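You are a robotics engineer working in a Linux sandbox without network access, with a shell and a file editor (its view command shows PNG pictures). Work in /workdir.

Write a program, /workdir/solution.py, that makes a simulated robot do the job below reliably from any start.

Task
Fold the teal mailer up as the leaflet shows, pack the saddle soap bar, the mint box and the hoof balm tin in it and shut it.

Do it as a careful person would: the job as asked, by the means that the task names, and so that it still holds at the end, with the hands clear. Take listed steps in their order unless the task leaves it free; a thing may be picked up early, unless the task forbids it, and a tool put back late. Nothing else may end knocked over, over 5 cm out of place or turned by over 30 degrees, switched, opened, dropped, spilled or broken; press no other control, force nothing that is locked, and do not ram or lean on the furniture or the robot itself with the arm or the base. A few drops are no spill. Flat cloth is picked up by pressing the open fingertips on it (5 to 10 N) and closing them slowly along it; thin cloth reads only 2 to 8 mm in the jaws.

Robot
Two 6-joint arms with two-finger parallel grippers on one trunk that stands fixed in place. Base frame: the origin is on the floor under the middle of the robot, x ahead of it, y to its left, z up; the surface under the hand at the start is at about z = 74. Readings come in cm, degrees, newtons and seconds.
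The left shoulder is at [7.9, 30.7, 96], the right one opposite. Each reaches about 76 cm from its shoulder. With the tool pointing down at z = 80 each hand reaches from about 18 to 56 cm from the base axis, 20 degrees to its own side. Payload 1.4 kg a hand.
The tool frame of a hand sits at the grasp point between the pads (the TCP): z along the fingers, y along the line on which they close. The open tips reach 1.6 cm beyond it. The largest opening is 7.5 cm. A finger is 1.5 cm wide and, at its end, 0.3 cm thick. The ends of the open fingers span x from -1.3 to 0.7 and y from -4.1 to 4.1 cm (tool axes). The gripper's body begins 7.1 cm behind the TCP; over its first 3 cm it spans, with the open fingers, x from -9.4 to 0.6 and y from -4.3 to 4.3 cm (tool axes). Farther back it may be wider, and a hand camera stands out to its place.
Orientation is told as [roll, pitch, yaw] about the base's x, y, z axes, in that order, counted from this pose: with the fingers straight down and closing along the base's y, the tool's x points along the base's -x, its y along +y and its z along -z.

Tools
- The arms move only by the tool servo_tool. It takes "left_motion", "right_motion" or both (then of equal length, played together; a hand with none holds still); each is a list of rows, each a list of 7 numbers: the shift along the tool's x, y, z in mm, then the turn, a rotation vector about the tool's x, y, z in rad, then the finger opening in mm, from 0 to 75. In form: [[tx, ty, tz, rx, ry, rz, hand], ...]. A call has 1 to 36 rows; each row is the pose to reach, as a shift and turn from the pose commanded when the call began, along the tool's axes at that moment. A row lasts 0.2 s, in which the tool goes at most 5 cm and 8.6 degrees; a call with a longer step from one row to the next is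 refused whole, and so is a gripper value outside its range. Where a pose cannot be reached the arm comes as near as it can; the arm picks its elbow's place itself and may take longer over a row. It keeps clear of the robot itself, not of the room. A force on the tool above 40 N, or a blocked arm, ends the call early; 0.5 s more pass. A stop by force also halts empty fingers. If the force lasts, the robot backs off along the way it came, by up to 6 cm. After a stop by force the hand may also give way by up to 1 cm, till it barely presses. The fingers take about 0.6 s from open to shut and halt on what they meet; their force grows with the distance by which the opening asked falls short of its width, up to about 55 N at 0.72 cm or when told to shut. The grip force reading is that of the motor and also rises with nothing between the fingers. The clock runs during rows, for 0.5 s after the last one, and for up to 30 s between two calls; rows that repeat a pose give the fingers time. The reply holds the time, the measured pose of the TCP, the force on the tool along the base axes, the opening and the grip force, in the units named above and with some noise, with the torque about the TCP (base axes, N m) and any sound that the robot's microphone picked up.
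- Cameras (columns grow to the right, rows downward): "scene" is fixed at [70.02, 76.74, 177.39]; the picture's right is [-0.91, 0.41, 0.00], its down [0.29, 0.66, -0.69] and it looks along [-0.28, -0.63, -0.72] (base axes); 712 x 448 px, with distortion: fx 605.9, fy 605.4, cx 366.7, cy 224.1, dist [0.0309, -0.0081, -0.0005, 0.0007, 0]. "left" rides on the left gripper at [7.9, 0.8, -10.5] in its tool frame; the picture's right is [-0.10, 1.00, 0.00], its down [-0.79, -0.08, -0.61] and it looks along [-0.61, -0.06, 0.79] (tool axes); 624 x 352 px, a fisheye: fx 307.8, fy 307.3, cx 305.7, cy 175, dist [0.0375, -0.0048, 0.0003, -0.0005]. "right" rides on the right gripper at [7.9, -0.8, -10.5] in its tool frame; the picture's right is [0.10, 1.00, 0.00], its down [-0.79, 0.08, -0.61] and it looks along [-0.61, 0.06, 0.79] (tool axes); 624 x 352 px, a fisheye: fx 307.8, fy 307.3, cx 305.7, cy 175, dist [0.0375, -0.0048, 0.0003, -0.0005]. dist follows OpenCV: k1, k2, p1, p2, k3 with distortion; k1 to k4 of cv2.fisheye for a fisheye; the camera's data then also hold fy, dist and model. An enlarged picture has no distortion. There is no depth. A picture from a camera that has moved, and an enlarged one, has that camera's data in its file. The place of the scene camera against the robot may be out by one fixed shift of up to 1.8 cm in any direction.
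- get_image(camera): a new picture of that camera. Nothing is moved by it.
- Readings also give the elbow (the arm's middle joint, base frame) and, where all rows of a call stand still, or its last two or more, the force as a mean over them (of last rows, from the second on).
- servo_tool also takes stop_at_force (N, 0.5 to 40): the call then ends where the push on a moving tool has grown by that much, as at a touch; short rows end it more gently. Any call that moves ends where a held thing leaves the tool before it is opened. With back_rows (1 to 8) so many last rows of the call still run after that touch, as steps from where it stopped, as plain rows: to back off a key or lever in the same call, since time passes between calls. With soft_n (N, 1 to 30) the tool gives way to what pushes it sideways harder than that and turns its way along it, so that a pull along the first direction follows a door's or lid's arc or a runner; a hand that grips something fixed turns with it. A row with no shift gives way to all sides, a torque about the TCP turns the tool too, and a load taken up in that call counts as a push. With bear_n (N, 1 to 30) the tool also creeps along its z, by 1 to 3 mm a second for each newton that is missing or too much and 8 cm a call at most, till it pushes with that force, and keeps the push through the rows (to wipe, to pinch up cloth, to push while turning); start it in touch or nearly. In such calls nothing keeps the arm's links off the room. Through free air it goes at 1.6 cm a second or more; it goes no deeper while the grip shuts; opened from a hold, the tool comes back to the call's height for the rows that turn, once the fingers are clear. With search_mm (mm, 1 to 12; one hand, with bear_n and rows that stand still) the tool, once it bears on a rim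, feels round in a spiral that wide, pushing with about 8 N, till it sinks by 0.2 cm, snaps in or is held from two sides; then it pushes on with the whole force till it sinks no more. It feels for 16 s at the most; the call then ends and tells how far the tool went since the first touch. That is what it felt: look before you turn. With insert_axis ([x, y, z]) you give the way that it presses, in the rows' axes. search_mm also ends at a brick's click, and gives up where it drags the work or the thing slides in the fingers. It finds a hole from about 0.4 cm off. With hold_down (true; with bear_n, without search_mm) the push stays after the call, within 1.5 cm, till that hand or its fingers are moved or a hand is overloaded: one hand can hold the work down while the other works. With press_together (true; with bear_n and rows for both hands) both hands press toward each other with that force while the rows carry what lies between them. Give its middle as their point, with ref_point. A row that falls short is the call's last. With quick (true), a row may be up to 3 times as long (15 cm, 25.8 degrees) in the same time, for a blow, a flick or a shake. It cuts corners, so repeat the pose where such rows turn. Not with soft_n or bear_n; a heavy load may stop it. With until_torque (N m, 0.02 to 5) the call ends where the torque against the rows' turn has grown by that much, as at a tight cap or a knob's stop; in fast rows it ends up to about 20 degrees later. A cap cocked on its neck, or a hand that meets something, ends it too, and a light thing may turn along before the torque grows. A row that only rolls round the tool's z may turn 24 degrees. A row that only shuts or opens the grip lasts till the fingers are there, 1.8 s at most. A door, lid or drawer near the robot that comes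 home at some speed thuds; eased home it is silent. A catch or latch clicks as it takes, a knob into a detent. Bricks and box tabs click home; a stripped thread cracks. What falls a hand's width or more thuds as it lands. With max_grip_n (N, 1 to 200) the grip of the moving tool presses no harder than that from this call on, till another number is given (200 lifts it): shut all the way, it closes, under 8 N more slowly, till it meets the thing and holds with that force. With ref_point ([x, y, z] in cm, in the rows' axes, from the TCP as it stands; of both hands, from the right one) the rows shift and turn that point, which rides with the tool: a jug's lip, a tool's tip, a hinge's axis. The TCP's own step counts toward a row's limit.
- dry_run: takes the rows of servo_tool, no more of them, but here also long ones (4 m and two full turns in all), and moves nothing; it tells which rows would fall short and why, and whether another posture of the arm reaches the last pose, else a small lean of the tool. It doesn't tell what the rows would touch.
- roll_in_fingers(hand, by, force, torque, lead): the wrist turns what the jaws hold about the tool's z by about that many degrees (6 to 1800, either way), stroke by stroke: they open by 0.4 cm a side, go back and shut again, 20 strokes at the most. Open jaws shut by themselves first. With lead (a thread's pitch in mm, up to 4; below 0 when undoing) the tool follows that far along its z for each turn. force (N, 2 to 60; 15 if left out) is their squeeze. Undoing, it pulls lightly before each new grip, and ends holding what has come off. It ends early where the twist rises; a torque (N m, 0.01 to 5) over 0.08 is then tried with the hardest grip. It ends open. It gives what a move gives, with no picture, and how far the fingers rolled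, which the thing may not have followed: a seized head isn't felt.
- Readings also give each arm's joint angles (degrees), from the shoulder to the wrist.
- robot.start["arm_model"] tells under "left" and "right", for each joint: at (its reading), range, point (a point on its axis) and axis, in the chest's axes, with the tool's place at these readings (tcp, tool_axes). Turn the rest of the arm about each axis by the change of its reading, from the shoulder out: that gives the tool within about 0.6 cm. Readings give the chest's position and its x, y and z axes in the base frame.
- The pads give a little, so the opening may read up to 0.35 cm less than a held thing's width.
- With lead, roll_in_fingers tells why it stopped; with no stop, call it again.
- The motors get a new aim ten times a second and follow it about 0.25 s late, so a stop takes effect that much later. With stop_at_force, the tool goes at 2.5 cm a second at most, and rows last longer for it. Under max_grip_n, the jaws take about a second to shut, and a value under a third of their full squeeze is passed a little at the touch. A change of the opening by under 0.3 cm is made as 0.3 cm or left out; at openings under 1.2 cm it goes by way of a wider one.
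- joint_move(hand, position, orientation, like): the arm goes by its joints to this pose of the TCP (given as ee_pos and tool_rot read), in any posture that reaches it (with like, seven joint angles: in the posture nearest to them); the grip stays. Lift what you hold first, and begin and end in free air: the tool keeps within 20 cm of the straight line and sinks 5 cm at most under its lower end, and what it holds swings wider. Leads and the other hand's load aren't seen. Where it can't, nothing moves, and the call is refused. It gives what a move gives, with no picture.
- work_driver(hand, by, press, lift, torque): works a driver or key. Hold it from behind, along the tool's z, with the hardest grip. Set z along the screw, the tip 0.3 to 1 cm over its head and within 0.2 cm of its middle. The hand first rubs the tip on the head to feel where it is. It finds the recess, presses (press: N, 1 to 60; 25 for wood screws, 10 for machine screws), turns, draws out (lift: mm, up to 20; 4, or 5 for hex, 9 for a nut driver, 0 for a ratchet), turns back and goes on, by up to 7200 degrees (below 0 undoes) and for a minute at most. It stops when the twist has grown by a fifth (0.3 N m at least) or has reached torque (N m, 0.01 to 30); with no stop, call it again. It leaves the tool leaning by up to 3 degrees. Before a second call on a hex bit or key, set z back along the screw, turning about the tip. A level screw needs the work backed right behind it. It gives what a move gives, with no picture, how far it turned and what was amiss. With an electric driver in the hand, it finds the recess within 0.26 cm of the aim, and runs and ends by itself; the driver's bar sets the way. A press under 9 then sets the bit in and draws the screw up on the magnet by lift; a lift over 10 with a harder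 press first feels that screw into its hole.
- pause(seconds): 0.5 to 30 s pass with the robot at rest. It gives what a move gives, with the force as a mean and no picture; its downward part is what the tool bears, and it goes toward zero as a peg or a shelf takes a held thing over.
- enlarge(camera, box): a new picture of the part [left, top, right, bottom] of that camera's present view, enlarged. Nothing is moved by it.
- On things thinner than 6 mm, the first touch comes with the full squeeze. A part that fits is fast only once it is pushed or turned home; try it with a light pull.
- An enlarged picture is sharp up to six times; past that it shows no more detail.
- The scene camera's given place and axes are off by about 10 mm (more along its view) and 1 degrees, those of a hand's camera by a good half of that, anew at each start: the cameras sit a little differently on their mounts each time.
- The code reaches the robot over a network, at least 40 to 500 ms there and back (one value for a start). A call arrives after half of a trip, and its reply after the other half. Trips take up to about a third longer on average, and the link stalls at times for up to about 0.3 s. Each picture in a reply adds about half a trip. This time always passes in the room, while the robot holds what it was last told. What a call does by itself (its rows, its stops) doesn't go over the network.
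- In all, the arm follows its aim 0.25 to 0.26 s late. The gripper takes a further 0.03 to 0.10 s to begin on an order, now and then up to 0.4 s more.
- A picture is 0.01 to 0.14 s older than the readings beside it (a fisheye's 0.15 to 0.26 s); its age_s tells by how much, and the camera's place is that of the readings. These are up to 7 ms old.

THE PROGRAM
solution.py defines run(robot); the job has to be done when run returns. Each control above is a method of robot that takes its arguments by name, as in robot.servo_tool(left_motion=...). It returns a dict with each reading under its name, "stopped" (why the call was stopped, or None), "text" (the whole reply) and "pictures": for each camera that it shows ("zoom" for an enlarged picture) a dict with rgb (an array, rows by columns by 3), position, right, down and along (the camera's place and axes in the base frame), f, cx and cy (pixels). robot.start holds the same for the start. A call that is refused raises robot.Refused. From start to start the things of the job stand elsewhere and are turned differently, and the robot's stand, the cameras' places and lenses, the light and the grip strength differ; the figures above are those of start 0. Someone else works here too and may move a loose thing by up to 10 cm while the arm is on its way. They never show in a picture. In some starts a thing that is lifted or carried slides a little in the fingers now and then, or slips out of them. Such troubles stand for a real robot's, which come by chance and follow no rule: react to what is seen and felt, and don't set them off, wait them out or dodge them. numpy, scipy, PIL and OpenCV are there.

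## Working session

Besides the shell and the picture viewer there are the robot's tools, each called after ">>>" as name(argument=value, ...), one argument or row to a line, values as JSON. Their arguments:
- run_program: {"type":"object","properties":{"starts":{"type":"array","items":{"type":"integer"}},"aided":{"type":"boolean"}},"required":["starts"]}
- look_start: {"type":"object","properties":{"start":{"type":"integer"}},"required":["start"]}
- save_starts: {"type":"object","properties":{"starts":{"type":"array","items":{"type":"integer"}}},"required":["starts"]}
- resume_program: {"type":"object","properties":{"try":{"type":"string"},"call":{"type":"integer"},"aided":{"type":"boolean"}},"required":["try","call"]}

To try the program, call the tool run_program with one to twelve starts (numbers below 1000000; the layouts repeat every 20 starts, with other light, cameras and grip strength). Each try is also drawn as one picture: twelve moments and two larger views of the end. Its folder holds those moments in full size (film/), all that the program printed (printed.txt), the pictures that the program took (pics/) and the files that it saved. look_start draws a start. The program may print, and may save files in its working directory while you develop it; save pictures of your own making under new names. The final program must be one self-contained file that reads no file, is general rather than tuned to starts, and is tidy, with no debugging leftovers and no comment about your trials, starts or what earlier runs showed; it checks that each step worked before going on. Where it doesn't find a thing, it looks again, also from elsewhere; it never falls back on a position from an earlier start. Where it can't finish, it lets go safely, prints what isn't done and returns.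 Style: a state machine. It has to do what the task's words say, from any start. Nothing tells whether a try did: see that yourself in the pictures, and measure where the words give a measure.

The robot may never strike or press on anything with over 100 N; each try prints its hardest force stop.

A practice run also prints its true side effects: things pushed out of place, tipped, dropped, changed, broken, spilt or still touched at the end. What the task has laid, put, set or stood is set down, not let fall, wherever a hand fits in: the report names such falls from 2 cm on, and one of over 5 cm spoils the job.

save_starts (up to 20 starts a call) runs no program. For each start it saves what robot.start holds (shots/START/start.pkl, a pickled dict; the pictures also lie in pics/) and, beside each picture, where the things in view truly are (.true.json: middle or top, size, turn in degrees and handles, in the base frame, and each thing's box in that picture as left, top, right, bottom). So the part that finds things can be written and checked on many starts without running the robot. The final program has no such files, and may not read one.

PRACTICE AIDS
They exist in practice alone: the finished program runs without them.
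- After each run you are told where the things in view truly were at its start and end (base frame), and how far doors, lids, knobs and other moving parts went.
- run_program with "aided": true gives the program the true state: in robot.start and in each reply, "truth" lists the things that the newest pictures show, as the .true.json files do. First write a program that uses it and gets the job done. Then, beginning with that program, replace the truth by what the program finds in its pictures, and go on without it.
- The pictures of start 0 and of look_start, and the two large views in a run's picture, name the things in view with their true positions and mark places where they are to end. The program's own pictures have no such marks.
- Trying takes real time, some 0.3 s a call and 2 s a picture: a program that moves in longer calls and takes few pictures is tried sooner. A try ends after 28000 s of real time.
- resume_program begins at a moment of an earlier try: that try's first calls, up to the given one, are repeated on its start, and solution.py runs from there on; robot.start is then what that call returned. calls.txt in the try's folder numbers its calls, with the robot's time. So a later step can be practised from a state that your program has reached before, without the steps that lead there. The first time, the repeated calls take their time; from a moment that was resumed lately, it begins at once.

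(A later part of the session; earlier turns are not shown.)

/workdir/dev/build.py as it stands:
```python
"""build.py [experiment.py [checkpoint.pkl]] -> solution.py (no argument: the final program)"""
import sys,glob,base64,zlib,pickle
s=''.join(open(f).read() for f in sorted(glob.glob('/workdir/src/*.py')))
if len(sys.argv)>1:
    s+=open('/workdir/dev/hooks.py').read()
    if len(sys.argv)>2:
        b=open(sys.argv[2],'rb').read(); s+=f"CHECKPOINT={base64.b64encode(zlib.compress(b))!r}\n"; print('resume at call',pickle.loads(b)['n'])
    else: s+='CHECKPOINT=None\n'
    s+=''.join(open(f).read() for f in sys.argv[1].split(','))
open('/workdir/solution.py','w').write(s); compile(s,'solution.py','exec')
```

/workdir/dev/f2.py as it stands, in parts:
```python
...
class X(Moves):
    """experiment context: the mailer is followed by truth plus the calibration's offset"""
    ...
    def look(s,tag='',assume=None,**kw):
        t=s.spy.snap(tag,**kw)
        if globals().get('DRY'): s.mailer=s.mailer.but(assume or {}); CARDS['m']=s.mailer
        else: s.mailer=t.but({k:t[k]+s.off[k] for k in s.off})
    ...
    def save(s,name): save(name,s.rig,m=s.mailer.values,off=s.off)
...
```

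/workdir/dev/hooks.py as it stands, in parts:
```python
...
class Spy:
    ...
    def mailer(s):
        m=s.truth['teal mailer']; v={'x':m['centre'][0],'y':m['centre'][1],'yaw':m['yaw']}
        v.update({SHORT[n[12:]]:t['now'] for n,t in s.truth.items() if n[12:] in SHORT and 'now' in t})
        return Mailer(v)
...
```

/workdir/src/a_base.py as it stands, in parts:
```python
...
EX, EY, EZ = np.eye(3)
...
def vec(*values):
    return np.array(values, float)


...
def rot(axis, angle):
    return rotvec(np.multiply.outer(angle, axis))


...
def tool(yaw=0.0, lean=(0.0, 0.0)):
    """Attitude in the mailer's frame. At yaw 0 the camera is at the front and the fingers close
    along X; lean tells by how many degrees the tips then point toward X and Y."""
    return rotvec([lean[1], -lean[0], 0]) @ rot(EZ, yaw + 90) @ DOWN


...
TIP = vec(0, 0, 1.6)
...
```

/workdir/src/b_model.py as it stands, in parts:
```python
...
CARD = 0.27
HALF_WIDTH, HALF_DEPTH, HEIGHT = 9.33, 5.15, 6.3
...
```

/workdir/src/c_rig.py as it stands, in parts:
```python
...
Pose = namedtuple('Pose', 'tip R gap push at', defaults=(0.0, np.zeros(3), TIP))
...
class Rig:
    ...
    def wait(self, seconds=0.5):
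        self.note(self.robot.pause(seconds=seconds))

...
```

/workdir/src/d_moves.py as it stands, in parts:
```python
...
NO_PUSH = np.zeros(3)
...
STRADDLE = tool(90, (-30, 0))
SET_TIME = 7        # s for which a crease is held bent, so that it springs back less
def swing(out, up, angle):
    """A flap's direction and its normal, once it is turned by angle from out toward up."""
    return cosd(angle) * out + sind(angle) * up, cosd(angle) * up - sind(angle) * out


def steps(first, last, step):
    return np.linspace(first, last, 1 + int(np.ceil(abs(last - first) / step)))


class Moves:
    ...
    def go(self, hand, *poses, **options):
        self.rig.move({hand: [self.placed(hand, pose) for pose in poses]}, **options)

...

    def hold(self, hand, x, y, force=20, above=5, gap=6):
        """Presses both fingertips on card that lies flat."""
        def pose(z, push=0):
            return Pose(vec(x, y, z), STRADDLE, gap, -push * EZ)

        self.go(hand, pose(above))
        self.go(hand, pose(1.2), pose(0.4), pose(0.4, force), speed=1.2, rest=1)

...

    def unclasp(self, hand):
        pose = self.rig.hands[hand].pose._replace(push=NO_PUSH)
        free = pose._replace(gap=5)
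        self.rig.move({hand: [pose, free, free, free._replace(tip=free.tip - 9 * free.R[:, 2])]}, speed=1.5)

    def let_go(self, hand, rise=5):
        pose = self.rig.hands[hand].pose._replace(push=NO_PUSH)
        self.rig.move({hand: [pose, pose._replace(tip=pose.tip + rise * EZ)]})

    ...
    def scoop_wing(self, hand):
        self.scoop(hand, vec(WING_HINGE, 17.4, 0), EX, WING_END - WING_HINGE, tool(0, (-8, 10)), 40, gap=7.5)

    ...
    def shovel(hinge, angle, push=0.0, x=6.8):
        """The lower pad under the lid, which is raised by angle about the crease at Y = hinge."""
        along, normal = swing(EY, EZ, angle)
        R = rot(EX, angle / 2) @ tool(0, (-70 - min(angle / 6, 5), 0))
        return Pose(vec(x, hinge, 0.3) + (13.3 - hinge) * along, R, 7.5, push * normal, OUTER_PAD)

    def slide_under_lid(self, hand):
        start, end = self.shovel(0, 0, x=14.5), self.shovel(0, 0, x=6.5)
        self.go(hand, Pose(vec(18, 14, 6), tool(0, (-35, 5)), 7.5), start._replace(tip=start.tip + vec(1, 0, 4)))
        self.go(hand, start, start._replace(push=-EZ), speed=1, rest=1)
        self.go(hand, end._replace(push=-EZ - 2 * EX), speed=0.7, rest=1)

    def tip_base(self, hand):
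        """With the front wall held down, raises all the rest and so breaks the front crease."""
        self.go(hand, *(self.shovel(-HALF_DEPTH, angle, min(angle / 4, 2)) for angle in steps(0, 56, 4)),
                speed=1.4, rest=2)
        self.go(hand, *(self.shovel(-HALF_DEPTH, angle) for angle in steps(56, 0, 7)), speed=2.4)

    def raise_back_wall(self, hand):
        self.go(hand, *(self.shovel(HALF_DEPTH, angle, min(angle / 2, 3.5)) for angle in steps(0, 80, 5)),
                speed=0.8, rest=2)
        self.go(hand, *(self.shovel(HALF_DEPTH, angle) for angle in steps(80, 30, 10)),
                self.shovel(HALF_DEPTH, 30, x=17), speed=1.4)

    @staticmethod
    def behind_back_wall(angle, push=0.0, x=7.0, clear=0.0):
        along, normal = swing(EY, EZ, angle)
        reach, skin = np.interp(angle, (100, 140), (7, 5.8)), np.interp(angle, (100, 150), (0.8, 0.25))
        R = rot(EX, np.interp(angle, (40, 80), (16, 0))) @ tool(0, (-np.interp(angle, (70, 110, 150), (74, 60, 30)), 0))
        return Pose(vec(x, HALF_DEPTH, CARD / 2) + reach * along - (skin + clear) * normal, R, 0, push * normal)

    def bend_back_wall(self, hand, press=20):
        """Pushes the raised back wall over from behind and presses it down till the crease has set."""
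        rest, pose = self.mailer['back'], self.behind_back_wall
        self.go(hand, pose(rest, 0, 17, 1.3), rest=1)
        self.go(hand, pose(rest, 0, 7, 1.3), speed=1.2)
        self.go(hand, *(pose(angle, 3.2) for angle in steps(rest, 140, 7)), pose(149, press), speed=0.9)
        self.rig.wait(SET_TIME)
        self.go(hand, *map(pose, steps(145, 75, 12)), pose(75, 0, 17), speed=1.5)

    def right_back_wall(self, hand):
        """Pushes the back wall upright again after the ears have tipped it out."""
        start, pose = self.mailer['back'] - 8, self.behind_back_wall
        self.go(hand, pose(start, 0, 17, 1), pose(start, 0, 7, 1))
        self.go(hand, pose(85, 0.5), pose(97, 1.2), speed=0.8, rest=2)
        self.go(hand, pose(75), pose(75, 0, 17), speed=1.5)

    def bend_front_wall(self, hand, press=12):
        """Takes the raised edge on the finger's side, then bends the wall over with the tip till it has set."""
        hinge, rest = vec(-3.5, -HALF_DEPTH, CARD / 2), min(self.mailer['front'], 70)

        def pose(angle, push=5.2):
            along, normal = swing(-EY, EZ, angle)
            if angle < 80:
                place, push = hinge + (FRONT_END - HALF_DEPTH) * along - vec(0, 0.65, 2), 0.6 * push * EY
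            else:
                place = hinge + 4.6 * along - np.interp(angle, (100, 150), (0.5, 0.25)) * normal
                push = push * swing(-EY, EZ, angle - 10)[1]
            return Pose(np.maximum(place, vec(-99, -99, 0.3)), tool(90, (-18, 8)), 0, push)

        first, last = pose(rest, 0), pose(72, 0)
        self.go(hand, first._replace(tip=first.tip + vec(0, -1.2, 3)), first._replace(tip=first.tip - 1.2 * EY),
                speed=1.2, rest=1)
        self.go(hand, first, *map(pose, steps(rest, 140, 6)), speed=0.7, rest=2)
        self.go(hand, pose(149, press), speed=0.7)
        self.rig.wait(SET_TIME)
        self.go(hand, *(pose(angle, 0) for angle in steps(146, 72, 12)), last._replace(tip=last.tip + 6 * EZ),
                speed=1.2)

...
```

```bash
cd /workdir; python3 - <<'E'
s=open('src/d_moves.py').read()
a=s.index('    def hold(self'); b=s.index('    def unclasp(')
s=s[:a]+'''    def hold(self, hand, x, y, force=22, above=5, gap=6, lean=30):
        """Presses the fingertips on card that lies flat."""
        def pose(z, push=0):
            return Pose(vec(x, y, z), tool(90, (-lean, 0)), gap, -push * EZ)

        self.go(hand, pose(above))
        self.go(hand, pose(1.2), pose(0.4), pose(0.4, force), speed=1.2, rest=1)

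    def clasp(self, hand, x=5.0, wall=90, force=18):
        """Pinches the front wall, which holds it at that angle, and presses the mailer down by it."""
        R = rot(EX, 90 - wall) @ STRADDLE

        def pose(away, gap, push=0):
            place = vec(x, -HALF_DEPTH, 0) + 1.8 * swing(-EY, EZ, wall)[0]
            return Pose(place - away * R[:, 2], R, gap, -push * EZ)

        self.go(hand, pose(9, 5.5))
        self.go(hand, pose(0, 5.5), speed=1.5, rest=1)
        self.go(hand, pose(0, 2), pose(0, 0), speed=0.6, rest=3)
        self.go(hand, pose(0, 0, force), rest=1)

'''+s[b:]
a=s.index('    def raise_back_wall'); b=s.index('    def bend_front_wall')
s=s[:a]+'''    def raise_back_wall(self, hand):
        self.go(hand, *(self.shovel(HALF_DEPTH, angle, min(angle / 2, 3.5)) for angle in steps(0, 76, 5)),
                speed=0.8, rest=2)

    def bend_back_wall(self, hand, press=21):
        """Takes the raised lid in the jaws and carries it forward and down, upright as it is. That sets the
        back wall upright and leaves the lid leaning back, out of the way."""
        def pose(wall, lid, gap, push=NO_PUSH, away=0.0):
            R = rot(EX, lid - 90) @ tool(90, (-55, 0))
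            foot, up = vec(6.8, HALF_DEPTH, CARD / 2), swing(EY, EZ, wall)[0]
            tip = foot + HEIGHT * up + 3.7 * swing(EY, EZ, lid)[0] + max(gap - CARD, 0) / 2 * R[:, 1] - away * R[:, 2]
            return Pose(foot + 4 * up, R, gap, push, TIP + R.T @ (foot + 4 * up - tip))

        def push(wall, force):
            return force * swing(EY, EZ, wall)[1]

        self.go(hand, pose(82, 82, 7.5, push(82, 3)), speed=1.2, rest=1)
        self.go(hand, pose(82, 82, 2, push(82, 3)), pose(82, 82, 0, push(82, 3)), speed=0.8, rest=3)
        self.go(hand, *(pose(wall, 82 + (wall - 82) / 6, 0, push(wall, 5)) for wall in steps(89, 141, 7)), speed=0.6)
        self.go(hand, pose(149, 93, 0, push(170, 1.4 * press)), rest=1)
        self.rig.wait(SET_TIME)
        self.go(hand, pose(145, 92, 0), pose(125, 85, 0), pose(105, 75, 0), speed=1)
        self.go(hand, pose(100, 72, 1)._replace(gap=6), rest=1)
        self.go(hand, pose(100, 72, 0, away=10)._replace(gap=6), speed=2)

    def right_back_wall(self, hand):
        """Pushes the back wall upright again after the ears have tipped it out."""
        def pose(angle, push=0.0, away=0.0):
            along, normal = swing(EY, EZ, angle)
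            place = vec(7.5 + away, HALF_DEPTH, CARD / 2) + 4 * along - 0.8 * normal
            return Pose(place, tool(0, (-70, 0)), 0, push * normal)

        start = self.mailer['back'] - 15
        self.go(hand, pose(start, 0, 9), pose(start))
        self.go(hand, pose(85, 1), pose(99, 2), speed=0.8, rest=2)
        self.go(hand, pose(70), pose(70, 0, 9), speed=1.5)

'''+s[b:]
s=s.replace("hinge, rest = vec(-3.5, -HALF_DEPTH, CARD / 2), min","hinge, rest = vec(3, -HALF_DEPTH, CARD / 2), min").replace("tool(90, (-18, 8)), 0, push)","tool(90, (-38, 8)), 0, push)")
open('src/d_moves.py','w').write(s)
E
cat > dev/g24.py <<'E'
@logged
def run(robot):
    x=X(robot); tr=dict(at=(2,3,4),half=17); x.look()
    x.hold('left',5,17); x.scoop_wing('right'); x.look('wing',{'right wing':14},**tr)
    x.slide_under_lid('right'); x.let_go('left',3); x.hold('left',2,-7.4,22,above=2.5,gap=1.5)
    x.tip_base('right'); x.let_go('left',6); x.go('right',x.shovel(0,0,x=15),Pose(vec(20,10,8),tool(0,(-45,5)),0)); x.look('tipped',{'front':18},**tr); x.save('tipped')
    x.hold('left',5.5,3.5,25,above=6,gap=0,lean=38); x.go('right',Pose(vec(14,-6,10),tool(50,(-35,5)),0)); x.look('held',**tr)
    x.bend_front_wall('right'); x.let_go('left',10); x.go('right',Pose(vec(20,-3,12),tool(30,(-35,0)),0)); x.look('front',{'front':86},**tr); x.save('front')
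    x.clasp('left',2,70,22); x.look('clasped',{'front':70},**tr)
    x.slide_under_lid('right'); x.trace=tr; x.raise_back_wall('right'); x.bend_back_wall('right'); x.trace=None; x.look('back',{'back':90,'lid':-26},**tr); x.save('walls')
E
python3 dev/build.py dev/f2.py,dev/g24.py runs/017_start7/ck_cal.pkl && python3 dev/dry.py
```

```text
resume at call 41
time 17
sol.Setback: a pose is out of reachhold:623 reach 2.6@18/19 l [ 22.  69.  38.  61.  63. -64.]
hold:624 reach 3.2@0/15 l [ 22.  69.  40.  59.  63. -64.]
scoop:672 reach 1.0@12/13 r [18. 71. 33. 64. 85. 18.]
scoop:673 reach 1.4@0/11 r [18. 71. 35. 62. 85. 18.]
scoop:676 reach 2.1@2/8 r [18. 74. 37. 58. 86. 18.]
scoop:681 reach -1.1@11/14 r [20. 76. 25. 67. 86. 20.]
```

```bash
cd /workdir; sed -i 's/WING_END - WING_HINGE, tool(0, (-8, 10)), 40/WING_END - WING_HINGE, tool(0, (-8, 22)), 40/' src/d_moves.py; sed -i "s/x.hold('left',5,17);/x.hold('left',5,14,gap=3,above=3);/" dev/g24.py; python3 dev/build.py dev/f2.py,dev/g24.py runs/017_start7/ck_cal.pkl && python3 dev/dry.py
```

```text
resume at call 41
time 141
okscoop:681 aims 2.4@11/14 body/finger
slide_under_lid:699 reach 6.7@14/15 r [-2. 74. 47. 66. 20. -8.]
slide_under_lid:700 reach 7.0@0/7 r [-2. 75. 48. 64. 20. -7.]
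run:927 reach 6.8@3/10 r [-2. 79. 47. 59. 20. -6.]
slide_under_lid:699 reach 6.7@15/16 r [-2. 74. 47. 66. 20. -8.]
slide_under_lid:700 reach 7.0@0/7 r [-2. 75. 48. 64. 20. -7.]
bend_back_wall:732 reach 6.5@5/6 r [  3.  47.  67.  81.  34. -86.]
```

```bash
cd /workdir; ls; ls src dev runs | head -150; wc -l src/*.py; cat dev/g24.py; cat dev/f2.py
```

```text
dev
pics
runs
shots
solution.py
src
start0
view
dev:
body.py
build.py
dry.py
e1.py
e2.py
e3.py
e4.py
e5.py
e6.py
e7.py
e8.py
e9.py
f1.py
f2.py
g1.py
g10.py
g11.py
g12.py
g13.py
g14.py
g15.py
g16.py
g17.py
g18.py
g19.py
g2.py
g20.py
g21.py
g22.py
g23.py
g24.py
g3.py
g4.py
g5.py
g6.py
g7.py
g8.py
g9.py
hooks.py
k1.py
kin0.py
lab.py
last.sh
lib0.py
montage.py
reach.py
rect.py
rig1.py
rig2.py
vis0.py
x0.py
x1.py

runs:
002_start11
003_start13
004_start11
005_start18
005_start7
006_start18
006_start7
007_start7
008_start7
009_start7
010_start7
011_start7
012_start7
013_start7
014_start7
015_start7
016_start2
016_start7
017_start7
018_start7
019_start7
020_start7
021_start7
022_start7
023_start7
024_start7
025_start7
026_start7
027_start7
028_start7
029_start7
030_start7
031_start7
032_start7
033_start7
034_start7
035_start7
036_start7
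037_start7
038_start7
039_start7
040_start7
041_start7
042_start7
043_start7
044_start7
045_start7
046_start7
047_start7
048_start7

src:
a_base.py
b_model.py
c_rig.py
d_moves.py
  164 src/a_base.py
  274 src/b_model.py
  140 src/c_rig.py
  264 src/d_moves.py
  842 total
@logged
def run(robot):
    x=X(robot); tr=dict(at=(2,3,4),half=17); x.look()
    x.hold('left',5,14,gap=3,above=3); x.scoop_wing('right'); x.look('wing',{'right wing':14},**tr)
    x.slide_under_lid('right'); x.let_go('left',3); x.hold('left',2,-7.4,22,above=2.5,gap=1.5)
    x.tip_base('right'); x.let_go('left',6); x.go('right',x.shovel(0,0,x=15),Pose(vec(20,10,8),tool(0,(-45,5)),0)); x.look('tipped',{'front':18},**tr); x.save('tipped')
    x.hold('left',5.5,3.5,25,above=6,gap=0,lean=38); x.go('right',Pose(vec(14,-6,10),tool(50,(-35,5)),0)); x.look('held',**tr)
    x.bend_front_wall('right'); x.let_go('left',10); x.go('right',Pose(vec(20,-3,12),tool(30,(-35,0)),0)); x.look('front',{'front':86},**tr); x.save('front')
    x.clasp('left',2,70,22); x.look('clasped',{'front':70},**tr)
    x.slide_under_lid('right'); x.trace=tr; x.raise_back_wall('right'); x.bend_back_wall('right'); x.trace=None; x.look('back',{'back':90,'lid':-26},**tr); x.save('walls')
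def standby(): return Pose(vec(25,-6,18),tool(),0.)
class X(Moves):
    """experiment context: the mailer is followed by truth plus the calibration's offset"""
    def __init__(s,robot):
        rig,more=restore(robot); super().__init__(rig,Mailer(more['m'])); s.spy=rig.robot; t=s.spy.mailer(); s.trace=None
        s.off=more.get('off') or {k:s.mailer[k]-t[k] for k in ('x','y','yaw')}
    def look(s,tag='',assume=None,**kw):
        t=s.spy.snap(tag,**kw)
        if globals().get('DRY'): s.mailer=s.mailer.but(assume or {}); CARDS['m']=s.mailer
        else: s.mailer=t.but({k:t[k]+s.off[k] for k in s.off})
    def go(s,hand,*poses,**o):
        super().go(hand,*poses,**o)
        if s.trace is not None and (np.abs(poses[-1].push).max()>0 or s.trace.get('all')):
            s.spy.snap(f'{hand[0]}{s.where(hand).round(1)} e{(s.where(hand)-poses[-1].tip).round(1)} g{s.rig.at(hand).gap:.2f}/{s.rig.reply.get(hand+"_finger_force",0):.0f}',**{k:v for k,v in s.trace.items() if k not in('all','tip')})
            if s.trace.get('tip'): tipzoom(s,hand,s.trace['tip']); print('#tip')
    def save(s,name): save(name,s.rig,m=s.mailer.values,off=s.off)
def tipzoom(x,h,half=30):
    a=x.rig.hands[h]; p=a.seat[1].T@(a.pose.at-a.seat[0]); off=np.hypot(*p[:2]); u,v=vec(306,175)+308*p[:2]/off*np.arctan2(off,p[2])
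    x.spy.enlarge(camera=h,box=[int(u-half*1.5),int(v-half),int(u+half*1.5),int(v+half)])
```

```bash
cd /workdir; cat src/d_moves.py
```

```text
# ---------------------------------------------------------------- strokes

NO_PUSH = np.zeros(3)
OUTER_PAD = vec(0, -3.75, 1.6)
STRADDLE = tool(90, (-30, 0))
SET_TIME = 7        # s for which a crease is held bent, so that it springs back less


def swing(out, up, angle):
    """A flap's direction and its normal, once it is turned by angle from out toward up."""
    return cosd(angle) * out + sind(angle) * up, cosd(angle) * up - sind(angle) * out


def steps(first, last, step):
    return np.linspace(first, last, 1 + int(np.ceil(abs(last - first) / step)))


class Moves:
    """The strokes that fold the card. Their poses are told in the mailer's frame as for the right hand,
    by the place of the tool's point that does the work, and are mirrored for the left hand."""

    def __init__(self, rig, mailer):
        self.rig, self.mailer = rig, mailer

    def placed(self, hand, pose, mailer=None):
        mailer, side = mailer or self.mailer, SIDE[hand]
        mirror, at = vec(side, 1, 1), pose.at * vec(1, side, 1)
        R = mailer.R @ (mirror[:, None] * pose.R * vec(1, side, 1))
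        return Pose(mailer.world(mirror * pose.tip) - R @ (at - TIP), R, pose.gap, mailer.R @ (mirror * pose.push), at)

    def go(self, hand, *poses, **options):
        self.rig.move({hand: [self.placed(hand, pose) for pose in poses]}, **options)

    def where(self, hand):
        pose = self.rig.at(hand)
        return self.mailer.local(pose.tip + pose.R @ (self.rig.hands[hand].pose.at - TIP)) * vec(SIDE[hand], 1, 1)

    def hold(self, hand, x, y, force=22, above=5, gap=6, lean=30):
        """Presses the fingertips on card that lies flat."""
        def pose(z, push=0):
            return Pose(vec(x, y, z), tool(90, (-lean, 0)), gap, -push * EZ)

        self.go(hand, pose(above))
        self.go(hand, pose(1.2), pose(0.4), pose(0.4, force), speed=1.2, rest=1)

    def clasp(self, hand, x=5.0, wall=90, force=18):
        """Pinches the front wall, which holds it at that angle, and presses the mailer down by it."""
        R = rot(EX, 90 - wall) @ STRADDLE

        def pose(away, gap, push=0):
            place = vec(x, -HALF_DEPTH, 0) + 1.8 * swing(-EY, EZ, wall)[0]
            return Pose(place - away * R[:, 2], R, gap, -push * EZ)

        self.go(hand, pose(9, 5.5))
        self.go(hand, pose(0, 5.5), speed=1.5, rest=1)
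        self.go(hand, pose(0, 2), pose(0, 0), speed=0.6, rest=3)
        self.go(hand, pose(0, 0, force), rest=1)

    def unclasp(self, hand):
        pose = self.rig.hands[hand].pose._replace(push=NO_PUSH)
        free = pose._replace(gap=5)
        self.rig.move({hand: [pose, free, free, free._replace(tip=free.tip - 9 * free.R[:, 2])]}, speed=1.5)

    def let_go(self, hand, rise=5):
        pose = self.rig.hands[hand].pose._replace(push=NO_PUSH)
        self.rig.move({hand: [pose, pose._replace(tip=pose.tip + rise * EZ)]})

    def drag(self, spot, R, gap, goal):
        """Slides the mailer to goal under both hands' fingertips."""
        def poses(z, push=0, mailer=None):
            return {hand: self.placed(hand, Pose(vec(*spot, z), R, gap, -push * EZ), mailer) for hand in HANDS}

        def run(*stages, **options):
            self.rig.move({hand: [stage[hand] for stage in stages] for hand in HANDS}, **options)

        run(poses(5), rest=1)
        run(poses(1.2), poses(CARD), poses(CARD, 5), speed=1, rest=1)
        start, end = poses(CARD, 5), poses(CARD, 5, goal)
        pull = {hand: 2.5 * unit(end[hand].tip - start[hand].tip) for hand in HANDS}
        run(*({hand: stage[hand]._replace(push=stage[hand].push + pull[hand]) for hand in HANDS}
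              for stage in (start, end)), poses(CARD, 3, goal), speed=0.7, turn=2, rest=2)
        self.mailer = goal
        run(poses(CARD), poses(5), speed=1.5)

    def scoop(self, hand, hinge, out, length, R, peak, gap=4.0):
        """Presses a pad against a flat flap's cut edge and carries that edge up along its arc."""
        def pose(place, push=NO_PUSH):
            return Pose(place, R, gap, push, TIP + np.sign(out @ R[:, 1]) * gap / 2 * EY)

        edge = hinge + length * out
        landing = edge + 0.7 * out
        self.go(hand, pose(landing + 4 * EZ))
        self.go(hand, pose(landing + EZ), pose(landing + 0.2 * EZ), pose(landing + 0.2 * EZ, -3 * EZ),
                speed=0.6, rest=2)
        floor = self.where(hand)[2] * EZ
        self.go(hand, pose(edge + floor, -2 * out - 3 * EZ), pose(edge + floor, -8 * out - 3 * EZ), speed=0.3, rest=2)
        arc = []
        for angle in steps(0, peak, 4):
            along, normal = swing(out, EZ, angle)
            arc.append(pose(hinge + floor + length * along, -6 * along + min(angle / 20, 1) * normal))
        self.go(hand, *arc, speed=0.4, rest=2)
        self.go(hand, pose(arc[-1].tip), pose(landing + 0.7 * out + arc[-1].tip[2] * EZ), speed=1)

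    def scoop_wing(self, hand):
        self.scoop(hand, vec(WING_HINGE, 17.4, 0), EX, WING_END - WING_HINGE, tool(0, (-8, 22)), 40, gap=7.5)

    def scoop_side(self, hand):
        self.scoop(hand, vec(15.96, -2.8, 0), EX, INNER_END - 15.96, tool(0, (-12, 12)), 60)

    @staticmethod
    def shovel(hinge, angle, push=0.0, x=6.8):
        """The lower pad under the lid, which is raised by angle about the crease at Y = hinge."""
        along, normal = swing(EY, EZ, angle)
        R = rot(EX, angle / 2) @ tool(0, (-70 - min(angle / 6, 5), 0))
        return Pose(vec(x, hinge, 0.3) + (13.3 - hinge) * along, R, 7.5, push * normal, OUTER_PAD)

    def slide_under_lid(self, hand):
        start, end = self.shovel(0, 0, x=14.5), self.shovel(0, 0, x=6.5)
        self.go(hand, Pose(vec(18, 14, 6), tool(0, (-35, 5)), 7.5), start._replace(tip=start.tip + vec(1, 0, 4)))
        self.go(hand, start, start._replace(push=-EZ), speed=1, rest=1)
        self.go(hand, end._replace(push=-EZ - 2 * EX), speed=0.7, rest=1)

    def tip_base(self, hand):
        """With the front wall held down, raises all the rest and so breaks the front crease."""
        self.go(hand, *(self.shovel(-HALF_DEPTH, angle, min(angle / 4, 2)) for angle in steps(0, 56, 4)),
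                speed=1.4, rest=2)
        self.go(hand, *(self.shovel(-HALF_DEPTH, angle) for angle in steps(56, 0, 7)), speed=2.4)

    def raise_back_wall(self, hand):
        self.go(hand, *(self.shovel(HALF_DEPTH, angle, min(angle / 2, 3.5)) for angle in steps(0, 76, 5)),
                speed=0.8, rest=2)

    def bend_back_wall(self, hand, press=21):
        """Takes the raised lid in the jaws and carries it forward and down, upright as it is. That sets the
        back wall upright and leaves the lid leaning back, out of the way."""
        def pose(wall, lid, gap, push=NO_PUSH, away=0.0):
            R = rot(EX, lid - 90) @ tool(90, (-55, 0))
            foot, up = vec(6.8, HALF_DEPTH, CARD / 2), swing(EY, EZ, wall)[0]
            tip = foot + HEIGHT * up + 3.7 * swing(EY, EZ, lid)[0] + max(gap - CARD, 0) / 2 * R[:, 1] - away * R[:, 2]
            return Pose(foot + 4 * up, R, gap, push, TIP + R.T @ (foot + 4 * up - tip))

        def push(wall, force):
            return force * swing(EY, EZ, wall)[1]

        self.go(hand, pose(82, 82, 7.5, push(82, 3)), speed=1.2, rest=1)
        self.go(hand, pose(82, 82, 2, push(82, 3)), pose(82, 82, 0, push(82, 3)), speed=0.8, rest=3)
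        self.go(hand, *(pose(wall, 82 + (wall - 82) / 6, 0, push(wall, 5)) for wall in steps(89, 141, 7)), speed=0.6)
        self.go(hand, pose(149, 93, 0, push(170, 1.4 * press)), rest=1)
        self.rig.wait(SET_TIME)
        self.go(hand, pose(145, 92, 0), pose(125, 85, 0), pose(105, 75, 0), speed=1)
        self.go(hand, pose(100, 72, 1)._replace(gap=6), rest=1)
        self.go(hand, pose(100, 72, 0, away=10)._replace(gap=6), speed=2)

    def right_back_wall(self, hand):
        """Pushes the back wall upright again after the ears have tipped it out."""
        def pose(angle, push=0.0, away=0.0):
            along, normal = swing(EY, EZ, angle)
            place = vec(7.5 + away, HALF_DEPTH, CARD / 2) + 4 * along - 0.8 * normal
            return Pose(place, tool(0, (-70, 0)), 0, push * normal)

        start = self.mailer['back'] - 15
        self.go(hand, pose(start, 0, 9), pose(start))
        self.go(hand, pose(85, 1), pose(99, 2), speed=0.8, rest=2)
        self.go(hand, pose(70), pose(70, 0, 9), speed=1.5)

    def bend_front_wall(self, hand, press=12):
        """Takes the raised edge on the finger's side, then bends the wall over with the tip till it has set."""
        hinge, rest = vec(3, -HALF_DEPTH, CARD / 2), min(self.mailer['front'], 70)

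        def pose(angle, push=5.2):
            along, normal = swing(-EY, EZ, angle)
            if angle < 80:
                place, push = hinge + (FRONT_END - HALF_DEPTH) * along - vec(0, 0.65, 2), 0.6 * push * EY
            else:
                place = hinge + 4.6 * along - np.interp(angle, (100, 150), (0.5, 0.25)) * normal
                push = push * swing(-EY, EZ, angle - 10)[1]
            return Pose(np.maximum(place, vec(-99, -99, 0.3)), tool(90, (-38, 8)), 0, push)

        first, last = pose(rest, 0), pose(72, 0)
        self.go(hand, first._replace(tip=first.tip + vec(0, -1.2, 3)), first._replace(tip=first.tip - 1.2 * EY),
                speed=1.2, rest=1)
        self.go(hand, first, *map(pose, steps(rest, 140, 6)), speed=0.7, rest=2)
        self.go(hand, pose(149, press), speed=0.7)
        self.rig.wait(SET_TIME)
        self.go(hand, *(pose(angle, 0) for angle in steps(146, 72, 12)), last._replace(tip=last.tip + 6 * EZ),
                speed=1.2)

    def right_front_wall(self, hand):
        """Pushes the front wall upright again after the ears have tipped it out."""
        def pose(angle, push=0.0, away=0.0):
            along, normal = swing(-EY, EZ, angle)
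            place = vec(7.8 + away, -HALF_DEPTH, CARD / 2) + 4 * along - 1.1 * normal
            return Pose(place, tool(0, (-61, 0)), 0, push * normal)

        start = self.mailer['front'] - 15
        self.go(hand, pose(start, 0, 6), pose(start))
        self.go(hand, pose(80, 0.5), pose(100, 2), speed=0.8, rest=2)
        self.go(hand, pose(70), pose(70, 0, 9), speed=1.5)

    def fold_ear(self, hand, wall):
        """Circles the ear's hinge with the fingertip, low down, where the push tips the wall least."""
        back = 1 if wall == 'back' else -1
        up, inward = swing(back * EY, EZ, self.mailer[wall])
        hinge = vec(EAR_HINGE, back * HALF_DEPTH, CARD / 2) + 2.0 * up
        rest = min(self.mailer[f'{hand} {wall} ear'], 40)

        def pose(angle, push=0.0, away=0.0):
            along, normal = swing(EX, inward, angle)
            R = rot(EZ, -np.interp(angle, (40, 130), (0, 20 + 20 * back))) @ tool(0, (-61, 0))
            return Pose(hinge + 3.2 * along - 0.6 * normal - away * R[:, 2], R, 0, push * normal)

        self.go(hand, pose(rest - 35, 0, 5))
        self.go(hand, pose(rest - 35), speed=1.5, rest=1)
        self.go(hand, *(pose(angle, 1.6) for angle in steps(rest - 10, 160 + 8 * back, 12)), speed=0.8)
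        self.rig.wait(SET_TIME / 2)
        self.go(hand, *map(pose, steps(150, 65, 20)), pose(65, 0, 8), speed=1.5)

    @staticmethod
    def side_wall(outer, inner, reach):
        """The point on the inner wall's underside at reach from its hinge, and the way into the card there,
        with the outer wall at the angle outer and the inner one at the angle inner to the table."""
        along, normal = swing(EX, EZ, inner)
        corner = (vec(HALF_WIDTH, 0, CARD / 2) + (TOP_HINGE - HALF_WIDTH) * swing(EX, EZ, outer)[0]
                  + (INNER_HINGE - TOP_HINGE) * swing(EX, EZ, max(0.72 * outer + 0.28 * inner, min(inner - 50, 180)))[0])
        return corner + reach * along - CARD / 2 * normal, normal

    def raise_side(self, hand):
        """Slides the lower finger under the scooped inner wall and stands the side up against the ears."""
        def pose(outer, inner, push=0.0, away=0.0):
            place, normal = self.side_wall(outer, inner, 3.8)
            R = rot(EY, 68) @ tool(0, (0, 30))
            return Pose(np.maximum(place + vec(away, 0, 0), vec(-99, -99, 0.3)), R, 7.5, push * normal, OUTER_PAD)

        start = pose(0, 0, away=3.6)
        self.go(hand, start._replace(tip=start.tip + 4 * EZ))
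        self.go(hand, start, start._replace(push=-EZ), speed=1, rest=1)
        self.go(hand, pose(0, 0)._replace(push=-EZ - 2 * EX), speed=0.7, rest=1)
        self.go(hand, *(pose(angle, 1.15 * angle, min(angle / 10, 1.5)) for angle in steps(5, 90, 8)),
                pose(90, 130, 2), pose(90, 150, 2.5), speed=1.1, rest=2)
        self.go(hand, pose(90, 110), pose(70, 90), pose(45, 70), pose(45, 70, away=5), speed=2)

    def roll_side(self, hand):
        """One fingertip leads the inner wall over and down while the other holds the outer wall up."""
        def pose(outer, inner, load=1.0, away=0.0):
            place = self.side_wall(outer, inner, np.interp(inner, (200, 225, 250, 270), (1.5, 2.3, 3.6, 4.6)))[0]
            lean = min((270 - inner) / 2, 60)
            gap = (HALF_WIDTH + CARD / 2 - place[0]) / cosd(lean) if inner >= 150 else 3.4
            push = vec(np.interp(inner, (100, 150, 180, 225, 270), (-1.3, 0, 0.7, 0.7, -0.7)), 0,
                       np.interp(inner, (115, 150, 225, 270), (0, -6, -7, -10)))
            return Pose(place + away * EX, rot(EY, lean) @ tool(0, (0, 35)), gap, load * push, TIP + gap / 2 * EY)

        self.go(hand, pose(48, 75, 0, 4), rest=1)
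        self.go(hand, pose(48, 75, 0), pose(70, 95), pose(89, 115), speed=1.2, rest=2)
        self.go(hand, *(pose(90, inner) for inner in steps(122, 150, 8)), speed=0.6, turn=4, rest=2)
        self.go(hand, *(pose(90, inner) for inner in steps(155, 185, 8)), speed=0.6, turn=4, rest=2)
        self.go(hand, *(pose(90, inner) for inner in steps(190, 215, 8)), speed=0.6, turn=4, rest=2)
        self.go(hand, *(pose(90, inner) for inner in steps(220, 240, 8)), speed=0.6, turn=4, rest=2)
        self.go(hand, *(pose(90, inner) for inner in steps(245, 262, 8)), speed=0.6, turn=4, rest=2)
        self.go(hand, pose(90, 270)._replace(gap=0.7), rest=4)
        self.go(hand, pose(90, 270, 1.4)._replace(gap=0.7), rest=4)
        loose = pose(90, 270, 0)._replace(tip=vec(EAR_HINGE, 0, 2.4), gap=3.5, at=TIP)
        self.go(hand, loose, loose._replace(tip=loose.tip + 7 * EZ), speed=1.5)
```

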